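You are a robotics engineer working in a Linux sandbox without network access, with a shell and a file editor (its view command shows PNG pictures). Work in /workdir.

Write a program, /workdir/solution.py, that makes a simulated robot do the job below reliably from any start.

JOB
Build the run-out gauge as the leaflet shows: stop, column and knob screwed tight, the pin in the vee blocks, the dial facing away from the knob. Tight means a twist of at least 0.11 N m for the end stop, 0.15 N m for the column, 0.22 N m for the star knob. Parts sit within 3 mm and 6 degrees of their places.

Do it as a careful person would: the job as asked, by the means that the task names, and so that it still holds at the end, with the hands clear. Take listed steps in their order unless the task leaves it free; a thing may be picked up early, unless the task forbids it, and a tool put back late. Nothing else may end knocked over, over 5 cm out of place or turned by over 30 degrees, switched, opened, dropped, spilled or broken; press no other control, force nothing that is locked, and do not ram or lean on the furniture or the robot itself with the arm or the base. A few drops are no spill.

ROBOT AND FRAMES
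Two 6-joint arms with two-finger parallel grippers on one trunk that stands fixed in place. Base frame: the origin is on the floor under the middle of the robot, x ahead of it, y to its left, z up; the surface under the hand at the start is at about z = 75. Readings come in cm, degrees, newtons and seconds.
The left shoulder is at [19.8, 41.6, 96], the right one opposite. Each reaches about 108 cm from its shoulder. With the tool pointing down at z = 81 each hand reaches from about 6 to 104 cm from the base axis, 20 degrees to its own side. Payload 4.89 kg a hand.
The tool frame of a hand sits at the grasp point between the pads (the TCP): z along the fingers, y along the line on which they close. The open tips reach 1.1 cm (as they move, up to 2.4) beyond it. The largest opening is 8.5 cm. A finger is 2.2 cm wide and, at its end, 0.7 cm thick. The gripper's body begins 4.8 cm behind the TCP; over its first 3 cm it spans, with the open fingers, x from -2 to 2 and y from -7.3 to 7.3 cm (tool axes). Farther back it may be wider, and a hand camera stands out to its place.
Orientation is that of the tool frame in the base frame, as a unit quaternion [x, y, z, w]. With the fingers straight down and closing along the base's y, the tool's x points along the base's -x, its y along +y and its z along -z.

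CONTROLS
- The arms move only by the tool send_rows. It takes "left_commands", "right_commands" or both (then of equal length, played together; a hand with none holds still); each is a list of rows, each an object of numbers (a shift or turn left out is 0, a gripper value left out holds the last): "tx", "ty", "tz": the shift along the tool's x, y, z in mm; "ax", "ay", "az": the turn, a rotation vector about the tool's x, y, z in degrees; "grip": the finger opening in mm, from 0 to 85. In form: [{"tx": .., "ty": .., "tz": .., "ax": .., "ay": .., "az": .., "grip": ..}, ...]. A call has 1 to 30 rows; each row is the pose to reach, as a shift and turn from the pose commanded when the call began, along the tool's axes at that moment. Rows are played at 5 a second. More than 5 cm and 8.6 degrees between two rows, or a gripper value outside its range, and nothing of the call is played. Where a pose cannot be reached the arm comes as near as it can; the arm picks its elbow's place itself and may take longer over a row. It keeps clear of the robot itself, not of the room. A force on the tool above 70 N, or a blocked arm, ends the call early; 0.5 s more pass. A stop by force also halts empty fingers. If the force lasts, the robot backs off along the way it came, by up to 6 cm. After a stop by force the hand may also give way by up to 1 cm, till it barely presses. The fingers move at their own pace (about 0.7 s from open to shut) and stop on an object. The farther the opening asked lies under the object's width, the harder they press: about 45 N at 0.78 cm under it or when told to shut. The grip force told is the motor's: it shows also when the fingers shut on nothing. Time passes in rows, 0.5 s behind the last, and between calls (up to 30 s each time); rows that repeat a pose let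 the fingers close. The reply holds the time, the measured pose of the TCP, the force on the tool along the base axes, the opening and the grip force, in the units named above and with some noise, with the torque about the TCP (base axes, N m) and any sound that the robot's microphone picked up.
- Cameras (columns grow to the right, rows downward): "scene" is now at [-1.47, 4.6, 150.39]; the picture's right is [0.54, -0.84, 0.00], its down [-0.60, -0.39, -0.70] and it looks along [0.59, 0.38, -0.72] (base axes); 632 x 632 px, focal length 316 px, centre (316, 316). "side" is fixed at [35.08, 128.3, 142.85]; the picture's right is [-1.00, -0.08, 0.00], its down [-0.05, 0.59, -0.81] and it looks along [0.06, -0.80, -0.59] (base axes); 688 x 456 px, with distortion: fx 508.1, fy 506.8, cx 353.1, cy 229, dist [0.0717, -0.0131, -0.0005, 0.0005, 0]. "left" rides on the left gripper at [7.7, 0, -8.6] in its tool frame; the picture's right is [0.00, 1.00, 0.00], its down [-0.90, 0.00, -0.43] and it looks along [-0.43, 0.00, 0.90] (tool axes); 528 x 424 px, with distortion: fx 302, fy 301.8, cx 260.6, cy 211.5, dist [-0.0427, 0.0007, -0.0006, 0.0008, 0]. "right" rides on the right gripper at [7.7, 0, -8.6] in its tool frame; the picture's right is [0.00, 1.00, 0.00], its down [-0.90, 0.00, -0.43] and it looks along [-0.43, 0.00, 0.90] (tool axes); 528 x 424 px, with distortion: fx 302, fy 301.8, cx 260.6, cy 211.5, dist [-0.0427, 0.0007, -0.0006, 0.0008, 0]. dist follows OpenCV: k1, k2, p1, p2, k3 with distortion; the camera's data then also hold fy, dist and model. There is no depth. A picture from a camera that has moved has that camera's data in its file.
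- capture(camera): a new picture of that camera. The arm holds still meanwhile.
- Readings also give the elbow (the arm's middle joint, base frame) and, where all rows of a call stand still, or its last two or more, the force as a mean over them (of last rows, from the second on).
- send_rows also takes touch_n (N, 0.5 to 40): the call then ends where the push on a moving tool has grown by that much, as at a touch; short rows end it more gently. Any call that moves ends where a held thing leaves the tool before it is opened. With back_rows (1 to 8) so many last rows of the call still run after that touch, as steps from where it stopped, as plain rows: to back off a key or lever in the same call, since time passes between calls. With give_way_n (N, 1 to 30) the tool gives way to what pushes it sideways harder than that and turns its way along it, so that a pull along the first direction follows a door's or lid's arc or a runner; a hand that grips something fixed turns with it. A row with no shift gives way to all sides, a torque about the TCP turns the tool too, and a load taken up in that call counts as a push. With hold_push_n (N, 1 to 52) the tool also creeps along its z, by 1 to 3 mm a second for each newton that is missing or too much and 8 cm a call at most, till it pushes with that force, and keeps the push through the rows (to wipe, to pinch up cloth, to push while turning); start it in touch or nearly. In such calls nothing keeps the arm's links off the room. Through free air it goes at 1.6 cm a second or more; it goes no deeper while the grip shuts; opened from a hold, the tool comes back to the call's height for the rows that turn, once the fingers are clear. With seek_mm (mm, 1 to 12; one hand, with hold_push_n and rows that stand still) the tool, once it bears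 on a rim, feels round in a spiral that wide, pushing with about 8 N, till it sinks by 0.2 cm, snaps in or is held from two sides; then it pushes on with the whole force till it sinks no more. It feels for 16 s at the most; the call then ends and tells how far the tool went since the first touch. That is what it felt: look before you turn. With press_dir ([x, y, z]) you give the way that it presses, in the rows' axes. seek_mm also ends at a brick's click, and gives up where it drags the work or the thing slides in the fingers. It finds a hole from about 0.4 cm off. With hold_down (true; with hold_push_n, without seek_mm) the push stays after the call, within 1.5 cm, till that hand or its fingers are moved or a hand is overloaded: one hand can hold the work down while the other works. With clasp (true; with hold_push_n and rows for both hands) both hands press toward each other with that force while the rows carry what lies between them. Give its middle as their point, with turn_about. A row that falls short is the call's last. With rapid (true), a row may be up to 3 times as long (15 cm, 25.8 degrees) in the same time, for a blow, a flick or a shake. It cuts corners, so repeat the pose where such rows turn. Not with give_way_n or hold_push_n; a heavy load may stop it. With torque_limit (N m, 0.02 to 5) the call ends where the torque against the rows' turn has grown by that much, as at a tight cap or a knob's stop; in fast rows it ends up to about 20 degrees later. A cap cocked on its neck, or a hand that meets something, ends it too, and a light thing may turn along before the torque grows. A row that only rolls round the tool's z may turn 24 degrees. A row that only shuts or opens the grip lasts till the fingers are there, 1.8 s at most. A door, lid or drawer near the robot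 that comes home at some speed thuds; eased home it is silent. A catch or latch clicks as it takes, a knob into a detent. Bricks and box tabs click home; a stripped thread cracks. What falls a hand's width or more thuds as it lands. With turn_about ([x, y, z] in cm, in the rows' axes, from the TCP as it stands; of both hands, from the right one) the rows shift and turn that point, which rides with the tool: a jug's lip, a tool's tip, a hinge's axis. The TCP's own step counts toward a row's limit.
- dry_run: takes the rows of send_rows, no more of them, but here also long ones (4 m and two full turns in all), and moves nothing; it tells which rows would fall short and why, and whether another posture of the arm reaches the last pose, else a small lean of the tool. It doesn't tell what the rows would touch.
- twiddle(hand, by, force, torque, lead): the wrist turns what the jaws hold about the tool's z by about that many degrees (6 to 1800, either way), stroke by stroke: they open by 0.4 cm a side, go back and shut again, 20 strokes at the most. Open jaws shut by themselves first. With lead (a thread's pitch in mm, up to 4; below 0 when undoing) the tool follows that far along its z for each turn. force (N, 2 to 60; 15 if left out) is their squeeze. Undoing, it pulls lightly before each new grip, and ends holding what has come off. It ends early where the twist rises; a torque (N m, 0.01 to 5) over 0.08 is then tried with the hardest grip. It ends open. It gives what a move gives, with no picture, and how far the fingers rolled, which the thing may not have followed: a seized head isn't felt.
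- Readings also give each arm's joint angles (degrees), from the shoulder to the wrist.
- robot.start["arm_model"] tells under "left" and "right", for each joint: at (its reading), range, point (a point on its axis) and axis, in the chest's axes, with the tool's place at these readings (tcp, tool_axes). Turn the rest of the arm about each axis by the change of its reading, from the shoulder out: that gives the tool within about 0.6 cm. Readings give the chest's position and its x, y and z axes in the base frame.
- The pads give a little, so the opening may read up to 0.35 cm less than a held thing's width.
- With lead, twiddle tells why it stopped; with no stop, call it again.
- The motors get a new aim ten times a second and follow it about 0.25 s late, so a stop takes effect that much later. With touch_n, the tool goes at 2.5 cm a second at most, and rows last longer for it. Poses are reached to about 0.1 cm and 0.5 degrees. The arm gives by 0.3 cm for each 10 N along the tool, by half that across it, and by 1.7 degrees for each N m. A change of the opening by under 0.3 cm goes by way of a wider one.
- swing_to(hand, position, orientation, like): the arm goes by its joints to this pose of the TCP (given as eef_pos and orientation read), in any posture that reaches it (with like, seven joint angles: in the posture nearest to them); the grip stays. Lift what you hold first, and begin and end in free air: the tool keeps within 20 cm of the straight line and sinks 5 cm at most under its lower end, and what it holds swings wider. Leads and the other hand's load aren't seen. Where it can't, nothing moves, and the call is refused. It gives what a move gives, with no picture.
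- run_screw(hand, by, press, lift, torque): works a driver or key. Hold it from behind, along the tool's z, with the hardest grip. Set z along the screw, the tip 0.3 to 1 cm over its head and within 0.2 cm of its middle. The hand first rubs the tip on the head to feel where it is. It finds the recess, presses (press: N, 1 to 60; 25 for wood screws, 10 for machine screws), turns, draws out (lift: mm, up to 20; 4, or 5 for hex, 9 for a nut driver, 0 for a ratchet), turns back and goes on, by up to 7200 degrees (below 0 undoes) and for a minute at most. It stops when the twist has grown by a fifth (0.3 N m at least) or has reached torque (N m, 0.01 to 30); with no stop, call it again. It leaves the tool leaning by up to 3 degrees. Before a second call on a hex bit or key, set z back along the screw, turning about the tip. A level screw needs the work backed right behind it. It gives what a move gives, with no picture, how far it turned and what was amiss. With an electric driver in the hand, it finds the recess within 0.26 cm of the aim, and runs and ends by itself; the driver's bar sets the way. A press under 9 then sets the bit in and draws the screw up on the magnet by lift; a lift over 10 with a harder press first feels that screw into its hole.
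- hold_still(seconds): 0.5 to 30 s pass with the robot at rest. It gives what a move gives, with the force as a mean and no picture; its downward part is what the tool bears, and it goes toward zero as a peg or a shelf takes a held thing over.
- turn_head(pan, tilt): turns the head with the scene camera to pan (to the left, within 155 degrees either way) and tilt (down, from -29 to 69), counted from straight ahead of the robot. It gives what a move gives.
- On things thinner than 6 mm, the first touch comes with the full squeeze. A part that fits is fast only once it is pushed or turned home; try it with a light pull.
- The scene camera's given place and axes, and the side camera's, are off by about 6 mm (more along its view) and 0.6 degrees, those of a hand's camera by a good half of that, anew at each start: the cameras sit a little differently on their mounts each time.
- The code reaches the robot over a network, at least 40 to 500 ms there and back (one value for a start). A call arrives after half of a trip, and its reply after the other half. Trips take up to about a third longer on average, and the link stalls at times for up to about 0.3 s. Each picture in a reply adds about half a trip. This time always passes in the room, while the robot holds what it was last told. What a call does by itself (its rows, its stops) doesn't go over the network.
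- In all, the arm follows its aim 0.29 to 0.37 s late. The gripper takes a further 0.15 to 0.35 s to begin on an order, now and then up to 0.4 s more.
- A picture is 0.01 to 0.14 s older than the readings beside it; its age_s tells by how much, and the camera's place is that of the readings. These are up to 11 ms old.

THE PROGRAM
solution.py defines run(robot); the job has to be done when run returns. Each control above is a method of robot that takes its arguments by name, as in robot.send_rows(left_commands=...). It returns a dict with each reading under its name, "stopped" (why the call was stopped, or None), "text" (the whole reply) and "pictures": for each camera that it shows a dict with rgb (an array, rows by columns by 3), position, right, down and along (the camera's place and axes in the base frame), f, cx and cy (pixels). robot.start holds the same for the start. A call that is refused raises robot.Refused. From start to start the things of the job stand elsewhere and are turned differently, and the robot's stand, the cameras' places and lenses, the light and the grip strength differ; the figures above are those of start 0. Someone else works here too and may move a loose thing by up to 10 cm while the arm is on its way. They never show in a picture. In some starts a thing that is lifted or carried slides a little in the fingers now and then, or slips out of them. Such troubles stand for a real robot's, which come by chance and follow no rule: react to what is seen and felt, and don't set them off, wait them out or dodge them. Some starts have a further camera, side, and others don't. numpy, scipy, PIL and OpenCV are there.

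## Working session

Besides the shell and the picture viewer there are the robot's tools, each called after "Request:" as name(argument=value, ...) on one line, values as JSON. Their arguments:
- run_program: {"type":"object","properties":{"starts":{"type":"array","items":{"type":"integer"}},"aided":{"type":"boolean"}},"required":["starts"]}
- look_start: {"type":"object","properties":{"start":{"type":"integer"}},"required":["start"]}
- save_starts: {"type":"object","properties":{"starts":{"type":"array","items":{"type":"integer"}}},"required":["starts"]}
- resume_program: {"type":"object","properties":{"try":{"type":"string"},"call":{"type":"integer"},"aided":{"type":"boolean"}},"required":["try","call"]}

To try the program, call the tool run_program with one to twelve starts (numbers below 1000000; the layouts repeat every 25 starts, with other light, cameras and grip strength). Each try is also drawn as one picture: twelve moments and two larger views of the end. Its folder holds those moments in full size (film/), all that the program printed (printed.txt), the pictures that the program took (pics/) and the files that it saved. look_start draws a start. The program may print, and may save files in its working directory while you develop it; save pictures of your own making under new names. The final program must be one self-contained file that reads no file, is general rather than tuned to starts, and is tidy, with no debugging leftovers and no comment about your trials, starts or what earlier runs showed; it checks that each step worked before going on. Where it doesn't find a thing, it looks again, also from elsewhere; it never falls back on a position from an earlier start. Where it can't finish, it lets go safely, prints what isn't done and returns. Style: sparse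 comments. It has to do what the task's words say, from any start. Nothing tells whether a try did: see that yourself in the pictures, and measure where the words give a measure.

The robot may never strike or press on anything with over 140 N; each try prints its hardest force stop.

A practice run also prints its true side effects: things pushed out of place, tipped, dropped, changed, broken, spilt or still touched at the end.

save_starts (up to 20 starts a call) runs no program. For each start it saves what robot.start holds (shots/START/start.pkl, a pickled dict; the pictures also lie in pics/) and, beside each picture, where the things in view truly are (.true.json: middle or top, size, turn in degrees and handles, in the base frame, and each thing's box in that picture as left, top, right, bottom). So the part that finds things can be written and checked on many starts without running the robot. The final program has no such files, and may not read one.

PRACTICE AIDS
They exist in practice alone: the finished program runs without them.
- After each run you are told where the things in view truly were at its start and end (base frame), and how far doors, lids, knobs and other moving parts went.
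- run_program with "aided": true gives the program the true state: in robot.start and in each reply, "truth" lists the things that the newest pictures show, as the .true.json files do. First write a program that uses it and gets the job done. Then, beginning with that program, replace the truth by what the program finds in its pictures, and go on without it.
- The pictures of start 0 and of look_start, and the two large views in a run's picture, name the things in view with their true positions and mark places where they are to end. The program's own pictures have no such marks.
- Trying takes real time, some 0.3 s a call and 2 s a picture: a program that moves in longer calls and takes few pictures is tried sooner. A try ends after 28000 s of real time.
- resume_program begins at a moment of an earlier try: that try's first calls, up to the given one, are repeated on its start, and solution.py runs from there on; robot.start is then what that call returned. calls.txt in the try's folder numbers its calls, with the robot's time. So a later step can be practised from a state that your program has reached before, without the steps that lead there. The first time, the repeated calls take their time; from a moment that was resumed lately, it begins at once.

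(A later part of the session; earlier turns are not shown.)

```bash
cd /workdir && ls && wc -l src/*.py && cat build.py && cat src/p0_geometry.py src/p1_kinematics.py
```

```text
build.py
dev
pics
plot_layouts.py
runs
shots
solution.py
src
start0
tools_truth.py
  161 src/p0_geometry.py
  178 src/p1_kinematics.py
  302 src/p2_vision.py
   65 src/p3_parts.py
   78 src/p4_hand.py
   78 src/p5_bench.py
  862 total
import sys,glob
parts=sorted(glob.glob('/workdir/src/p*.py'))
src=''.join(open(p).read() for p in parts)
for extra in sys.argv[1:]: src+='\n\n'+open(extra).read()
open('/workdir/solution.py','w').write(src)
print(len(src.split('\n')),'lines')
"""Builds the run-out gauge. Lengths are in cm, angles in degrees, poses are 4 x 4 matrices."""
from functools import lru_cache
from itertools import product

import cv2
import numpy as np
from numpy.linalg import inv, norm
from scipy.spatial import ConvexHull, Delaunay, cKDTree
from scipy.spatial.transform import Rotation

X, Y, Z = np.eye(3)
TABLE = 75.0


class Trouble(Exception):
    """A step did not go as planned."""


# ---------------------------------------------------------------- geometry

def rot(axis, angle=1.0):
    return cv2.Rodrigues(np.asarray(axis, float) * np.radians(angle))[0]


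def rotvec(R):
    return Rotation.from_matrix(R).as_rotvec(degrees=True)


def unit(v):
    return v / (norm(v, axis=-1, keepdims=True) + 1e-12)


def frame(p=(0, 0, 0), R=np.eye(3)):
    T = np.eye(4)
    T[:3, :3], T[:3, 3] = R, p
    return T


def spin(angle, axis=Z):
    return frame(R=rot(axis, angle))


def nudge(v):
    return frame(v[:3], rot(v[3:]))


def slide(x, y, yaw, z=0.0):
    return frame((x, y, z), rot(Z, yaw))


def apply(T, points):
    return np.asarray(points, float) @ T[:3, :3].T + T[:3, 3]


def shifted(T, shift):
    return frame(T[:3, 3] + shift, T[:3, :3])


def about(point, motion):
    """The motion taken about a point, along the axes that the point is given in."""
    return frame(point) @ motion @ frame(-np.asarray(point))


def blend(a, b, share):
    turn = rot(rotvec(a[:3, :3].T @ b[:3, :3]), share)
    return frame(a[:3, 3] + (b[:3, 3] - a[:3, 3]) * share, a[:3, :3] @ turn)


def distance(a, b):
    return norm(a[:3, 3] - b[:3, 3])


def angle_between(u, v):
    return np.degrees(np.arccos(np.clip(u @ v, -1, 1)))


def turn_between(a, b):
    return np.degrees(np.arccos(np.clip(((a[:3, :3] * b[:3, :3]).sum() - 1) / 2, -1, 1)))


def wrap(angle, period=360):
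    return (angle + period / 2) % period - period / 2


def heading(v):
    return np.degrees(np.arctan2(v[1], v[0]))


def aligning(u, v):
    """The least rotation that takes the direction u to v."""
    return rot(unit(np.cross(u, v)), angle_between(u, v))


def pointing_down(yaw, pitch=0.0):
    """Tool axes with the camera behind the fingers, which lean by pitch toward the heading yaw."""
    return rot(Z, yaw) @ rot(-Y, pitch) @ np.diag([-1.0, 1.0, -1.0])


def box(x0, x1, y0, y1, z0, z1):
    return np.array(list(product((x0, x1), (y0, y1), (z0, z1))), float)


def circle(r, z, x=0.0, y=0.0, n=24):
    a = np.arange(n) * 2 * np.pi / n
    return np.c_[x + r * np.cos(a), y + r * np.sin(a), np.full(n, z)]


def oblong(x, y, width, length, z):
    return np.array([(x + i * width / 2, y + j * length / 2, z) for i, j in ((-1, -1), (1, -1), (1, 1), (-1, 1))])


def cylinder(r, z0, z1, bevel=0.0, x=0.0, y=0.0, n=24):
    rings = [(r - bevel, z0), (r, z0 + bevel), (r, z1 - bevel), (r - bevel, z1)] if bevel else [(r, z0), (r, z1)]
    return np.vstack([circle(a, z, x, y, n) for a, z in rings])


def disc(centre, radius, step):
    """Grid points within a circle."""
    ticks = np.arange(-(radius // step), radius // step + 1) * step
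    grid = np.array(list(product(ticks, ticks)))
    return grid[norm(grid, axis=1) <= radius] + np.asarray(centre)[:2]


class Solid:
    """A union of convex pieces."""

    def __init__(self, pieces):
        self.pieces = pieces
        self.hulls = [ConvexHull(p) for p in pieces]
        planes = [np.unique(h.equations.round(5), axis=0) for h in self.hulls]
        self.first = np.cumsum([0] + [len(p) for p in planes[:-1]])
        self.planes = np.vstack(planes)
        self.corners = np.vstack(pieces)
        self.centre = (self.corners.min(0) + self.corners.max(0)) / 2
        self.radius = norm(self.corners - self.centre, axis=1).max()

    def gap_to(self, points, limit=4.0):
        """Distance to the nearest point, erring low; negative inside."""
        near = points[((points - self.centre) ** 2).sum(1) < (self.radius + limit) ** 2]
        if not len(near):
            return limit
        depth = self.planes[:, :3] @ near.T + self.planes[:, 3:]
        return min(limit, min(part.max(0).min() for part in np.split(depth, self.first[1:])))

    def hides(self, points, eye, shrink=0.03):
        a = points @ self.planes[:, :3].T + self.planes[:, 3] + shrink
        b = self.planes[:, :3] @ eye + self.planes[:, 3] + shrink
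        t = a / (a - b + 1e-12)
        enter = np.maximum.reduceat(np.where(a > 0, np.where(b > 0, 2, t), 0), self.first, axis=1)
        leave = np.minimum.reduceat(np.where((b > 0) & (a <= 0), t, 1), self.first, axis=1)
        return (enter < leave).any(1)

    def surface(self, pitch):
        points = []
        for hull in self.hulls:
            for a, b, c in hull.points[hull.simplices]:
                n = int(max(norm(b - a), norm(c - a), norm(c - b)) / pitch * 1.5) + 1
                u, v = np.triu_indices(n + 1)
                points.append(a + np.outer(u, b - a) / n + np.outer(v - u, c - a) / n)
        points = np.vstack(points)
        return points[np.unique(np.round(points / pitch), axis=0, return_index=True)[1]]


# ---------------------------------------------------------------- the robot's body

SIDES = ('left', 'right')
MIRROR = {'left': np.diag([1.0, -1.0, 1.0, 1.0]), 'right': np.eye(4)}
ROOT = np.array([6.0, -42.0, 96.0])
UPPER, FORE, OFFSET, WRIST, HAND = 42.5, 39.2, 13.4, 10.0, 24.2
LIMITS = np.array([[-165, 165], [-90, 108], [14, 158], [-60, 268], [15, 165], [-168, 168]])
OPEN = 8.5
LENS = np.array([7.7, 0.0, -8.6])
LENS_PITCH = 25.5


def root_of(side):
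    return apply(MIRROR[side], ROOT)


def joints(side, T):
    """Joint angles for a tool pose, or None where it is out of reach."""
    T = MIRROR[side] @ T @ MIRROR[side]
    x, t = T[:3, 0], T[:3, 2]
    wrist = T[:3, 3] - HAND * t - ROOT
    radius = np.hypot(*wrist[:2])
    if radius <= OFFSET + 1:
        return None
    pan = np.arctan2(wrist[1], wrist[0]) - np.arcsin(OFFSET / radius)
    u, v = np.array([np.cos(pan), np.sin(pan), 0]), np.array([-np.sin(pan), np.cos(pan), 0])
    w = unit(t @ u * Z - t[2] * u)
    out, up = (wrist - WRIST * w) @ u, (wrist - WRIST * w)[2]
    c = (out * out + up * up - UPPER ** 2 - FORE ** 2) / (2 * UPPER * FORE)
    if abs(c) > 1:
        return None
    elbow = np.arccos(c)
    lift = np.arctan2(out, up) - np.arctan2(FORE * np.sin(elbow), UPPER + FORE * c)
    q = np.degrees([pan, lift, elbow, lift + elbow - np.arctan2(-w[2], w @ u), np.arccos(np.clip(t @ v, -1, 1)),
                    np.arctan2(T[:3, 1] @ w, -x @ w)])
    return q


def in_range(q):
    return q is not None and bool(((q > LIMITS[:, 0]) & (q < LIMITS[:, 1])).all())


def posture(side, q):
    """The tool's pose and the points that the arm runs through, from the shoulder to the gripper."""
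    pan, lift, elbow, bend, swing, roll = np.radians(q)
    u, v = np.array([np.cos(pan), np.sin(pan), 0]), np.array([-np.sin(pan), np.cos(pan), 0])
    dip = lift + elbow - bend
    w = np.cos(dip) * u - np.sin(dip) * Z
    t = (-np.sin(dip) * u - np.cos(dip) * Z) * np.sin(swing) + v * np.cos(swing)
    x = -w * np.cos(roll) - np.cross(t, w) * np.sin(roll)
    links = ROOT + np.cumsum([OFFSET * v, UPPER * (np.sin(lift) * u + np.cos(lift) * Z), -OFFSET * v,
                              FORE * (np.sin(lift + elbow) * u + np.cos(lift + elbow) * Z),
                              OFFSET * v, WRIST * w, (HAND - 14) * t], axis=0)
    T = frame(links[-1] + 14 * t, np.c_[x, np.cross(t, x), t])
    return MIRROR[side] @ T @ MIRROR[side], apply(MIRROR[side], links)


def tip_reach(gap):
    """How far the fingertips stand beyond the TCP at this opening."""
    return 2.42 - 5.715 * (1 - np.sqrt(1 - ((gap - 1.15) / 11.43) ** 2))


def finger_pieces(gap):
    e, g, pieces = tip_reach(gap), gap / 2, []
    for s in (1, -1):
        pieces.append(np.r_[box(-1.1, 1.1, s * g, s * (g + .7), e - 3.8, e),
                            box(-.9, .9, s * g, s * (g + 1.35), e - 3.8, e - .6)])
        pieces.append(np.r_[box(-1.4, 1.4, s * g, s * (g + 1.4), e - 3.8, e - 3.7),
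                            box(-1.7, 1.7, s * (g - .1), s * (g + 3.3), e - 5, e - 4.3),
                            box(-2, 2, s * .6, s * (6.4 + .23 * g), -9.5, -6.9 - .3 * g)])
    return pieces + [box(-2, 2, -3, 3, -9, -4.8)]


@lru_cache(None)
def gripper_at(gap):
    body = [cylinder(4.3, -16, -8, n=8), box(2, 10.4, -1.8, 1.8, -12.4, -8), box(-6, -2, -2.1, 2.1, -12.8, -8.2)]
    return Solid(finger_pieces(gap) + body)


def gripper(gap):
    return gripper_at(round(float(gap), 1))


TRUNK = Solid([box(-11, 17.5, -55.5, 55.5, 76, 80.3), cylinder(5, 80, 156, x=-7, n=8)]
              + [cylinder(8, 80, 104, x=6, y=y, n=12) for y in (42, -42)]).surface(2.0)


def segment_gap(points, a, b):
    share = np.clip((points - a) @ (b - a) / ((b - a) @ (b - a)), 0, 1)
    return np.sqrt(((points - a - np.outer(share, b - a)) ** 2).sum(1).min())


def clearance(side, T, gap, cloud, load=None):
    """Room round the arm and its load at a tool pose; -9 where that pose cannot be taken."""
    q = joints(side, T)
    if not in_range(q):
        return -9.0
    hand, links, to_tool = gripper(gap), posture(side, q)[1], inv(T)
    if apply(T, hand.corners)[:, 2].min() < TABLE + .05 or links[:, 2].min() < TABLE + 8:
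        return -9.0
    room = hand.gap_to(apply(to_tool, np.r_[cloud, TRUNK]))
    upper_arm = links[0] + np.outer(np.linspace(-.1, .8, 12), links[1] - links[0])
    room = min(room, hand.gap_to(apply(to_tool, upper_arm), 12) - 6.5)
    tall = cloud[cloud[:, 2] > links[2:, 2].min() - 11]
    if len(tall):
        room = min(room, min(segment_gap(tall, a, b) for a, b in zip(links[2:], links[3:])) - 7)
    if load:
        shape, grasp = load
        room = min(room, shape.gap_to(apply(inv(T @ grasp), cloud)),
                   apply(T @ grasp, shape.corners)[:, 2].min() - TABLE)
    return room


def straight(a, b, step, turn=8.0):
    n = int(max(1, np.ceil(distance(a, b) / step), np.ceil(turn_between(a, b) / turn)))
    return [blend(a, b, k / n) for k in range(1, n + 1)]


def paced(path, step, turn):
    """The path as rows of even length, without its first pose."""
    effort = np.cumsum([0] + [max(distance(a, b) / step, turn_between(a, b) / turn, 1e-6)
                              for a, b in zip(path, path[1:])])
    marks = np.linspace(0, effort[-1], int(np.ceil(effort[-1])) + 1)[1:]
    places = np.interp(marks, effort, np.arange(len(path))).clip(0, len(path) - 1.000001)
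    return [blend(path[int(p)], path[int(p) + 1], p % 1) for p in places]


def leg(side, start, goal, room, margin):
    """Stretches from start to goal that keep as low as the things below allow, or None."""
    qa, qb = joints(side, start), joints(side, goal)
    if qa is None or not in_range(qb):
        return None
    n = int(max(2, (abs(qb - qa) / [1.4, 1.4, 2.5, 4, 4, 7]).max()))
    path = [posture(side, q)[0] for q in np.linspace(qa, qb, n + 1)]
    run = np.cumsum([0] + [distance(a, b) + turn_between(a, b) / 8 for a, b in zip(path, path[1:])])
    ends = room(start), room(goal)
    needs = np.minimum(margin, np.minimum(max(ends[0], 0) + run / 2, ends[1] + (run[-1] - run) / 2)) - .05
    heights = np.linspace(start[2, 3], goal[2, 3], n + 1)
    for k in range(1, n):
        while room(shifted(path[k], (heights[k] - path[k][2, 3]) * Z)) < needs[k]:
            heights[k] += 1.5
            if heights[k] > TABLE + 48:
                return None
    heights = (heights[None] - abs(run[None] - run[:, None]) * .8).max(1)
    path = [shifted(T, (z - T[2, 3]) * Z) for T, z in zip(path, heights)]
    up, down = [start] + straight(start, path[0], 1.5), [path[-1]] + straight(path[-1], goal, 1.5)
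    checks = [(T, needs[0]) for T in up[2:]] + list(zip(path[1:], needs[1:])) + [(T, needs[-1]) for T in down]
    if any(room(T) < need - .4 for T, need in checks):
        return None
    return [part for part in (up, path, down) if part is path or distance(part[0], part[-1]) > .05]


def route(side, start, goal, room, margin=2.0):
    """Stretches that lead from start to goal, if need be backing out and swinging round nearer the shoulder."""
    def drawn_in(T):
        out = unit((T[:3, 3] - root_of(side)) * [1, 1, 0])
        return frame(root_of(side) + 58 * out + 15 * Z, pointing_down(heading(out)))

    def backed(T, length):
        way = [T] + straight(T, T @ frame(-length * Z), 1.5)
        return way if length == 0 or all(room(P) > min(room(T), margin) - .4 for P in way[1:]) else None

    for detour, back_start, back_goal in product((False, True), (0, 7, 15), (0, 7, 15)):
        out, into = backed(start, back_start), backed(goal, back_goal)
        if out is None or into is None:
            continue
        stops = [out[-1]] + ([drawn_in(start), drawn_in(goal)] if detour else []) + [into[-1]]
        way = [out] if back_start else []
        for a, b in zip(stops, stops[1:]):
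            stretches = leg(side, a, b, room, margin)
            if stretches is None:
                break
            way += stretches
        else:
            return way + ([into[::-1]] if back_goal else [])
    return None
```

```bash
cd /workdir && cat src/p2_vision.py src/p3_parts.py
```

```text
# ---------------------------------------------------------------- seeing

BINS = 8


class Shape(Solid):
    """A solid with the edges that a camera can see: outlines, creases and marks (loop, normal of its face)."""

    def __init__(self, pieces, marks=(), pitch=.2, painted=None):
        super().__init__(pieces)
        edges = [(a, b, n, n, True) for loop, n in marks for a, b in zip(loop, np.roll(loop, -1, 0))]
        marked = len(edges)
        for hull in self.hulls:
            normals = hull.equations[:, :3]
            for i, (triangle, neighbours) in enumerate(zip(hull.simplices, hull.neighbors)):
                for k, j in enumerate(neighbours):
                    bend = normals[i] @ normals[j]
                    if j > i and bend < .9999:
                        edges.append((*hull.points[np.delete(triangle, k)], normals[i], normals[j], bend < .55))
        rows = []
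        for k, (a, b, n1, n2, sharp) in enumerate(edges):
            length = norm(b - a)
            n = max(1, round(length / pitch))
            rows += [np.r_[a + (b - a) * (i + .5) / n, (b - a) / length, n1, n2, sharp, k < marked, length / n / pitch]
                     for i in range(n)]
        rows = np.array(rows)
        self.points, self.tangents, self.face1, self.face2 = np.split(rows[:, :12], 4, 1)
        self.sharp, self.marked = rows[:, 12] > 0, rows[:, 13] > 0
        self.weights = np.minimum(rows[:, 14], 1.5) * np.where(self.marked, 1.5, 1)
        self.cloud = self.surface(.4 if self.radius < 8 else .6 if self.radius < 15 else 1.2)
        inner = np.vstack([p.mean(0) + .65 * (Solid([p]).surface(self.radius / 6) - p.mean(0)) for p in painted or pieces])
        self.inner = inner[np.random.default_rng(0).permutation(len(inner))[:24]]
        self.seen_from = {}

    def edges(self, eye):
        sight = eye - self.points
        front1, front2 = (self.face1 * sight).sum(1) > 0, (self.face2 * sight).sum(1) > 0
        i = np.flatnonzero((front1 ^ front2) | (self.sharp & front1))
        return i[~self.hides(self.points[i], eye)]

    def sketch(self, eye, count=64):
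        """An even sample of the edges and points just outside the outline, kept for like lines of sight."""
        key = tuple(np.round(unit(eye - self.centre) * 9))
        if key not in self.seen_from:
            i = self.edges(eye)
            total = np.cumsum(self.weights[i])
            i = i[np.searchsorted(total, (np.arange(count) + .5) / count * total[-1])]
            sight, out = unit(self.points[i] - eye), self.face1[i] + self.face2[i]
            beside = self.points[i] + .6 * unit(out - sight * (out * sight).sum(1, keepdims=True))
            self.seen_from[key] = i, beside[~self.hides(beside + 30 * sight, eye, -.2)][::2]
        return self.seen_from[key]


def ramp(value, low, high):
    return np.clip((value - low) / (high - low), 0, 1)


TINTS = {
    'table': lambda r, g, b: ramp(np.hypot(r - g, b - g), .09, .05) * ramp(g, -1.1, -.8),
    'green': lambda r, g, b: ramp(g - b, .02, .05) * ramp(g - r, -.01, .02),
    'white': lambda r, g, b: ramp(g, -.1, .15) * ramp(abs(r - b), .6, .4),
    'wood': lambda r, g, b: ramp(r - b, .25, .5) * ramp(r - g, .1, .2),
    'yellow': lambda r, g, b: ramp(g - b, .15, .5) * ramp(r - g, 0, .1),
    'blue': lambda r, g, b: ramp(b - r, .2, .6),
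    'red': lambda r, g, b: ramp(r - g, .4, .8),
    'black': lambda r, g, b: ramp(np.maximum(r, b), -.15, -.55),
    'steel': lambda r, g, b: ramp(abs(r - b), .6, .4) * ramp(g, -1.3, -.9),
}


class View:
    """A picture freed of lens distortion. Colours are taken relative to the table's."""

    def __init__(self, picture, tool=None, gap=None, mount=np.eye(4), links=()):
        self.picture, self.tool, self.gap = picture, tool, gap
        self.K = np.array([[picture['f'], 0, picture['cx'] - .5],
                           [0, picture.get('fy', picture['f']), picture['cy'] - .5], [0, 0, 1]])
        self.height, self.width = picture['rgb'].shape[:2]
        maps = cv2.initUndistortRectifyMap(self.K, np.array(picture.get('dist', np.zeros(5)), float), None, self.K,
                                           (self.width, self.height), cv2.CV_32FC1)
        rgb = cv2.remap(picture['rgb'].astype(np.float32), *maps, cv2.INTER_CUBIC, borderMode=cv2.BORDER_REPLICATE)
        self.rgb = cv2.GaussianBlur(rgb, (0, 0), .7).clip(0, 255)
        self.given = frame(picture['position'], np.c_[picture['right'], picture['down'], picture['along']])
        self.remount(np.eye(4))
        self.free = np.zeros((self.height, self.width), np.uint8)
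        self.free[3:-3, 3:-3] = 1
        if tool is not None:
            for piece in finger_pieces(gap):
                piece[:, 2] = np.maximum(piece[:, 2], -8)
                outline = cv2.convexHull(self.project(apply(tool, piece)).clip(-900, 1500).astype(np.int32))
                cv2.fillConvexPoly(self.free, outline, 0)
                cv2.polylines(self.free, [outline], True, 0, 8)
        for point in links:
            depth = (point - self.eye) @ self.pose[:3, 2]
            if depth > 6:
                centre = self.project(point).clip(-3000, 3000).astype(int).tolist()
                cv2.circle(self.free, centre, int(7.5 * self.K[0, 0] / depth), 0, -1)
        self.remount(mount)
        self.table = np.median(self.rgb[self.free > 0], axis=0)
        self.cache = {}

    def remount(self, mount):
        self.pose = self.given @ mount
        self.eye, self.matrix = self.pose[:3, 3], self.pose[:3, :3] @ self.K.T

    def project(self, points):
        h = (points - self.eye) @ self.matrix
        return h[..., :2] / np.maximum(h[..., 2:], .5)

    def pixel(self, uv):
        u, v = (uv + .5).astype(np.int32).T
        return (v.clip(0, self.height - 1) * self.width + u.clip(0, self.width - 1)).T

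    def scale(self, point):
        return self.K[0, 0] / max((point - self.eye) @ self.pose[:3, 2], 5)

    def depths(self, things):
        """For each pixel, how far one can see past the fingers and these things."""
        depth = np.where(self.free > 0, np.float32(1e3), np.float32(-1))
        for thing in things:
            eye, rays = apply(inv(thing.pose), self.eye), inv(self.matrix) @ thing.pose[:3, :3]
            if (apply(thing.pose, thing.shape.centre) - self.eye) @ self.pose[:3, 2] < -thing.shape.radius:
                continue
            for piece, planes in zip(thing.shape.pieces, np.split(thing.shape.planes, thing.shape.first[1:])):
                h = (apply(thing.pose, piece) - self.eye) @ self.matrix
                uv = h[:, :2] / h[:, 2:] if h[:, 2].min() > 1 else np.array([[0, 0], [self.width, self.height]])
                u0, v0 = np.clip(uv.min(0), 0, [self.width, self.height]).astype(int)
                u1, v1 = np.clip(uv.max(0) + 2, 0, [self.width, self.height]).astype(int)
                u, v = np.arange(u0, u1, dtype=np.float32), np.arange(v0, v1, dtype=np.float32)[:, None]
                enter, leave = np.zeros((v1 - v0, u1 - u0), np.float32), np.float32(1e3)
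                for (a, b, c), outside in zip((planes[:, :3] @ rays.T).tolist(), (planes[:, :3] @ eye + planes[:, 3]).tolist()):
                    closing = -(a * u + b * v + c)
                    t = outside / np.maximum(closing, 1e-6) if outside > 0 else outside / np.minimum(closing, -1e-6)
                    enter, leave = (np.maximum(enter, t), leave) if outside > 0 else (enter, np.minimum(leave, t))
                window = depth[v0:v1, u0:u1]
                np.minimum(window, np.where(enter < leave, enter, 1e3), out=window)
        return depth.ravel()

    def shows(self, points, depths):
        return (points - self.eye) @ self.pose[:3, 2] < depths[self.pixel(self.project(points))] + .15

    def balance(self, spots, things=()):
        """Takes the table's colour from these spots on it."""
        points = np.c_[spots, np.full(len(spots), TABLE)]
        points = points[self.shows(points, self.depths(things))]
        if len(points) > 20:
            self.table = np.median(self.rgb.reshape(-1, 3)[self.pixel(self.project(points))], axis=0)
            self.cache = {}

    def tint(self, name):
        if name not in self.cache:
            logs = np.log((cv2.GaussianBlur(self.rgb, (0, 0), .8) + 6) / (self.table + 6))
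            self.cache[name] = TINTS[name](*logs.transpose(2, 0, 1)).ravel()
        return self.cache[name]

    def response(self, spread):
        """For each edge direction and pixel, whether such an edge lies within the spread."""
        spread = int(np.clip(round(spread), 0, 8))
        if spread not in self.cache:
            rgb = self.rgb / np.float32(self.table.mean())
            gx, gy = cv2.Sobel(rgb, -1, 1, 0, scale=1 / 8), cv2.Sobel(rgb, -1, 0, 1, scale=1 / 8)
            xx, xy, yy = [(a * b).mean(2) for a, b in ((gx, gx), (gx, gy), (gy, gy))]
            size = np.sqrt(xx + yy)
            crest = ramp(size / (cv2.dilate(size, np.ones((3, 3))) + 1e-6), .6, .9) * ramp(size, .008, .05)
            normal = np.arctan2(2 * xy, xx - yy) / 2
            maps = []
            for k in range(BINS):
                edge = crest * ramp(abs(np.cos(normal - k * np.pi / BINS)), .8, .97)
                near = cv2.dilate(edge, cv2.getStructuringElement(cv2.MORPH_ELLIPSE, (2 * spread + 1,) * 2))
                near = cv2.GaussianBlur(near, (0, 0), .5 + .3 * spread)
                maps.append((near - .6 * cv2.blur(near, (21 + 6 * spread,) * 2)).astype(np.float16).ravel())
            self.cache[spread] = np.array(maps)
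        return self.cache[spread]

    def trace(self, shape, T, i):
        """Pixels and normals of edge samples."""
        points = apply(T, shape.points[i])
        uv = self.project(points)
        along = unit(self.project(points + .02 * shape.tangents[i] @ T[:3, :3].T) - uv)
        return uv, np.c_[-along[:, 1], along[:, 0]]

    def outline(self, shape, T, depths):
        i = shape.edges(apply(inv(T), self.eye))
        i = i[self.shows(apply(T, shape.points[i]), depths)]
        return (i, *self.trace(shape, T, i))

    def snap(self, uv, normals, reach):
        """Offset and strength of the likeliest edge along each normal."""
        d = np.arange(-reach - 1, reach + 1.01, .5)
        q = (uv[:, None] + normals[:, None] * d[:, None]).astype(np.float32)
        profile = cv2.remap(self.rgb, q[..., 0], q[..., 1], cv2.INTER_LINEAR)
        slope = norm(profile[:, 2:] - profile[:, :-2], axis=2)
        d, middle, rows = d[2:-2], slope[:, 1:-1], np.arange(len(uv))
        peak = (middle >= slope[:, :-2]) & (middle >= slope[:, 2:])
        j = (peak * np.sqrt(middle) * np.exp(-.85 * (d / reach) ** 2)).argmax(1)
        a, b, c = slope[rows, j], slope[rows, j + 1], slope[rows, j + 2]
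        return d[j] + (.25 * (a - c) / np.minimum(a - 2 * b + c, -1e-3)).clip(-.5, .5), peak[rows, j] * ramp(b, 2, 16)

    def match(self, shape, tint, T, shifts, slack, depths):
        """For each shift of the pose: the share of its edges in view, and how well edges, colour and ground agree."""
        i, beside = shape.sketch(apply(inv(T), self.eye))
        normals = self.trace(shape, T, i)[1]
        bins = np.round(np.arctan2(normals[:, 1], normals[:, 0]) / np.pi * BINS).astype(int) % BINS
        h = ((apply(T, np.r_[shape.points[i], shape.inner, beside]) - self.eye) @ self.matrix).astype(np.float32)
        h = h + (shifts @ self.matrix).astype(np.float32)[:, None]
        pixel = self.pixel(h[..., :2] / np.maximum(h[..., 2:], .5))
        n, m = len(i), len(i) + len(shape.inner)
        seen, ground = h[:, :m, 2] < depths[pixel[:, :m]] + .15, depths[pixel[:, m:]] > 500
        edges = self.response(slack * self.scale(T[:3, 3]))[bins, pixel[:, :n]].astype(np.float32) * seen[:, :n]
        mean = edges.sum(1) / (seen[:, :n].sum(1) + 1)
        facing = np.cos((bins[:, None] - np.arange(BINS)) * np.pi / BINS) ** 6
        weakest = ((edges @ facing + mean[:, None]) / (seen[:, :n] @ facing + 1)).min(1)
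        colour = (self.tint(tint)[pixel[:, n:m]] * seen[:, n:]).sum(1) / (seen[:, n:].sum(1) + .5)
        bare = ((self.tint('table')[pixel[:, m:]] * ground).sum(1) + 3) / (ground.sum(1) + 3)
        return seen[:, :n].mean(1), ((mean + weakest) / 2).clip(0) * ramp(colour, -.1, .6) * ramp(bare, -.1, .75)


def rate(sights, shape, tint, T, shifts=np.zeros((1, 3)), slack=.05):
    """How well a shape at this pose, and at its shifts, explains the views; sights are (view, depths)."""
    total, weight = np.zeros(len(shifts)), np.zeros(len(shifts))
    centre = apply(T, shape.centre)
    for view, depths in sights:
        uv, scale = view.project(centre), view.scale(centre)
        if (abs(uv - view.K[:2, 2]) < view.K[:2, 2] + (shape.radius + 3) * scale).all():
            share, score = view.match(shape, tint, T, shifts, slack, depths)
            share = share ** 2 * min(1, scale * shape.radius / 16)
            total, weight = total + share * score, weight + share
    return total / np.maximum(weight, .45)


def scan(sights, shape, tint, rests, spots, step, keep):
    """The best few poses among these rest poses, centred over these spots."""
    middle = spots + apply(rests[0], shape.centre) * Z
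    votes, shown = np.zeros(len(spots)), np.zeros(len(spots))
    for view, depths in sights:
        size = int(np.clip(view.scale(middle.mean(0)) * min(shape.radius, 2.5), 3, 31))
        likely = view.tint(tint) * (view.response(1).max(0) > .2 if tint == 'steel' else 1)
        likely = cv2.blur(likely.reshape(view.height, -1).astype(np.float32), (size, size)).ravel()
        seen = view.shows(middle, depths)
        votes += seen * ramp(likely[view.pixel(view.project(middle))], .05, .25)
        shown += seen
    spots = spots[votes > .5 * shown]
    tiles, found = np.unique(spots[:, :2] // max(5, step * 12), axis=0, return_inverse=True)[1].ravel(), []
    for k in np.unique(tiles):
        tile = spots[tiles == k]
        centre = tile.mean(0)
        for rest in rests:
            T = shifted(rest, centre - apply(rest, shape.centre) * [1, 1, 0])
            scores = rate(sights, shape, tint, T, tile - centre, step * .6)
            found.append((scores.max(), shifted(T, tile[scores.argmax()] - centre)))
    best = []
    for _, T in sorted(found, key=lambda f: -f[0]):
        if len(best) < keep and all(distance(T, B) > 3 * step or turn_between(T, B) > 40 for B in best):
            best.append(T)
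    return best


def fit(scene, sigma, reaches=(6, 4, 3, 2, 2)):
    """Least-squares match of edges. scene(x) lists (view, depths, shape, pose); sigma bounds each unknown."""
    sigma = np.array(sigma, float)
    x = np.zeros(len(sigma))
    for reach in reaches:
        samples = []
        for k, (view, depths, shape, T) in enumerate(scene(x)):
            i, uv, normals = view.outline(shape, T, depths)
            if len(i):
                offset, strength = view.snap(uv, normals, reach)
                samples.append((k, i, uv + normals * offset[:, None], normals, strength * shape.weights[i]))
        if not samples:
            break

        def misfit(x):
            items = scene(x)
            return np.concatenate([((items[k][0].project(apply(items[k][3], items[k][2].points[i])) - edge) * normals).sum(1)
                                   for k, i, edge, normals, _ in samples])

        strength, start = np.concatenate([s[4] for s in samples]), misfit(x)
        J = np.array([(misfit(x + e * 1e-3) - start) / 1e-3 for e in np.eye(len(x))]).T
        change = 0 * x
        for k in range(6):
            w = strength / (1 + ((start + J @ change) / max(.5, reach * .6 ** (k + 1))) ** 2)
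            change = np.linalg.solve(J.T @ (J * w[:, None]) + np.diag(sigma ** -2), -J.T @ (w * start) - x / sigma ** 2)
        x = x + change
    return x


def refine(sights, shape, T, reaches=(4, 3, 2, 2), sigma=(1, 1, 10)):
    """The pose shifted and turned on its support, to suit the views."""
    centre = apply(T, shape.centre)

    def moved(x):
        return about(centre, slide(*x)) @ T

    return moved(fit(lambda x: [(view, depths, shape, moved(x)) for view, depths in sights], sigma, reaches))


def search(sights, shape, tint, rests, spots, step, keep=8):
    """Likely poses as (score, pose), the best first."""
    poses = [refine(sights, shape, T) for T in scan(sights, shape, tint, rests, spots, step, keep)]
    return sorted([(rate(sights, shape, tint, T)[0], T) for T in poses], key=lambda f: -f[0])


# ---------------------------------------------------------------- the things on the table

DECK = 2.5


def lying_cylinder(r, y0, y1, z, bevel=0.0):
    return cylinder(r, y0, y1, bevel)[:, [0, 2, 1]] + z * Z


def bores(height, *holes):
    return [(circle(r, z, 0, y), n) for r, y in holes for z, n in ((height, Z), (0, -Z))]


def ring(outer, inner, height):
    return Shape([cylinder(outer, 0, height)], bores(height, (inner, 0)))


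def vee_block():
    half = np.array([(x, y, z) for x in (-.5, .5) for y, z in ((0, 0), (1.8, 0), (1.8, 4.2), (.8, 4.2), (0, 3.4))])
    return Shape([half, half * [1, -1, 1], box(-.5, .5, -1.7, 1.7, 0, 3.4)])


def star_knob():
    lobes = np.r_[cylinder(.5, 1.5, 2.7, .1, 0, 1.35, 12), cylinder(.5, 1.5, 2.7, .1, 0, -1.35, 12),
                  box(-1.05, 1.05, -.01, .01, 1.55, 2.65)]
    return Shape([lobes @ rot(Z, a) for a in (0, 60, 120)] + [cylinder(.85, 0, 1.6)], [(circle(.45, 0), -Z)])


def base_plate():
    rims = [oblong(0, 0, 14.4 + .6 * np.cos(a), 16.4 + .6 * np.cos(a), z + way * .3 * np.sin(a))
            for a in np.radians([0, 30, 60, 90]) for z, way in ((DECK - .3, 1), (.6, -1))]
    marks = circle(.71, DECK, 0, 6), oblong(1.7, -4.8, 1.26, 3.86, DECK), oblong(-1.7, -4.8, 1.26, 3.86, DECK)
    shape = Shape([np.vstack(rims)], [(loop, Z) for loop in marks], pitch=.15)
    crisp = (shape.points[:, 2] > 2) & ~(abs(shape.points[:, :2]) > [6.9, 7.9]).all(1)
    shape.weights *= np.where(shape.marked, 1, np.where(crisp, .7, .05))
    return shape


def leaflet_stand():
    board = np.array([(x, y + t, z) for x in (-21, 21) for y, z in ((-9.65, 0), (3.85, 26.5)) for t in (0, .4)])
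    return Shape([board, box(-21, 21, -9.4, 9.65, 0, .3)], pitch=.8)


BASE = base_plate()
HOLDER = Shape([box(-8.5, 8.5, -2.8, 2.8, 0, 4.6), box(-1.3, -.1, -2.2, 2.2, 4.5, 5.2)],
               [(circle(.72, 4.6, -5.5), Z), (circle(.5, 4.6, 5), Z)], pitch=.3)
LEAFLET = leaflet_stand()
STOP = Shape([cylinder(1, 0, 4.2, .1)], [(circle(.35, 0), -Z)])
COLUMN = Shape([cylinder(1.386, 0, 3.15, n=6) @ rot(Z, 30), cylinder(.6, 3, 6.6, .08, n=16), cylinder(.38, 6.5, 8.3, .08, n=12)])
ROD = Shape([cylinder(.6, 0, 8.5, .1, n=20)])
VEE = vee_block()
PIN = Shape([cylinder(.6, -2.4, 2.4, .05)])
THICK, THIN, WASHER = ring(1.24, .7, 1.4), ring(1.24, .7, 1.0), ring(1.28, .48, .4)
ARM = Shape([box(-1.5, 1.5, -7, 7, 0, 1.2)], bores(1.2, (.7, 5.4), (.66, 1.1), (.76, -5.4)))
KNOB = star_knob()
BUSH = Shape([cylinder(1.1, 1.2, 2), cylinder(.69, 0, 1.3, .08, n=20)], bores(2, (.52, 0)))
DIAL = Shape([cylinder(2.2, 0, 1.6), lying_cylinder(.6, -2.55, -2, .8), lying_cylinder(.4, -4.9, -2, .8),
              lying_cylinder(.2, -6.3, -4.8, .8), lying_cylinder(.3, 2, 2.8, .8)], painted=[cylinder(2.2, 1.5, 1.6)])


class Thing:
    def __init__(self, name, shape, tint, pose=None):
        self.name, self.shape, self.tint, self.pose = name, shape, tint, pose
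```

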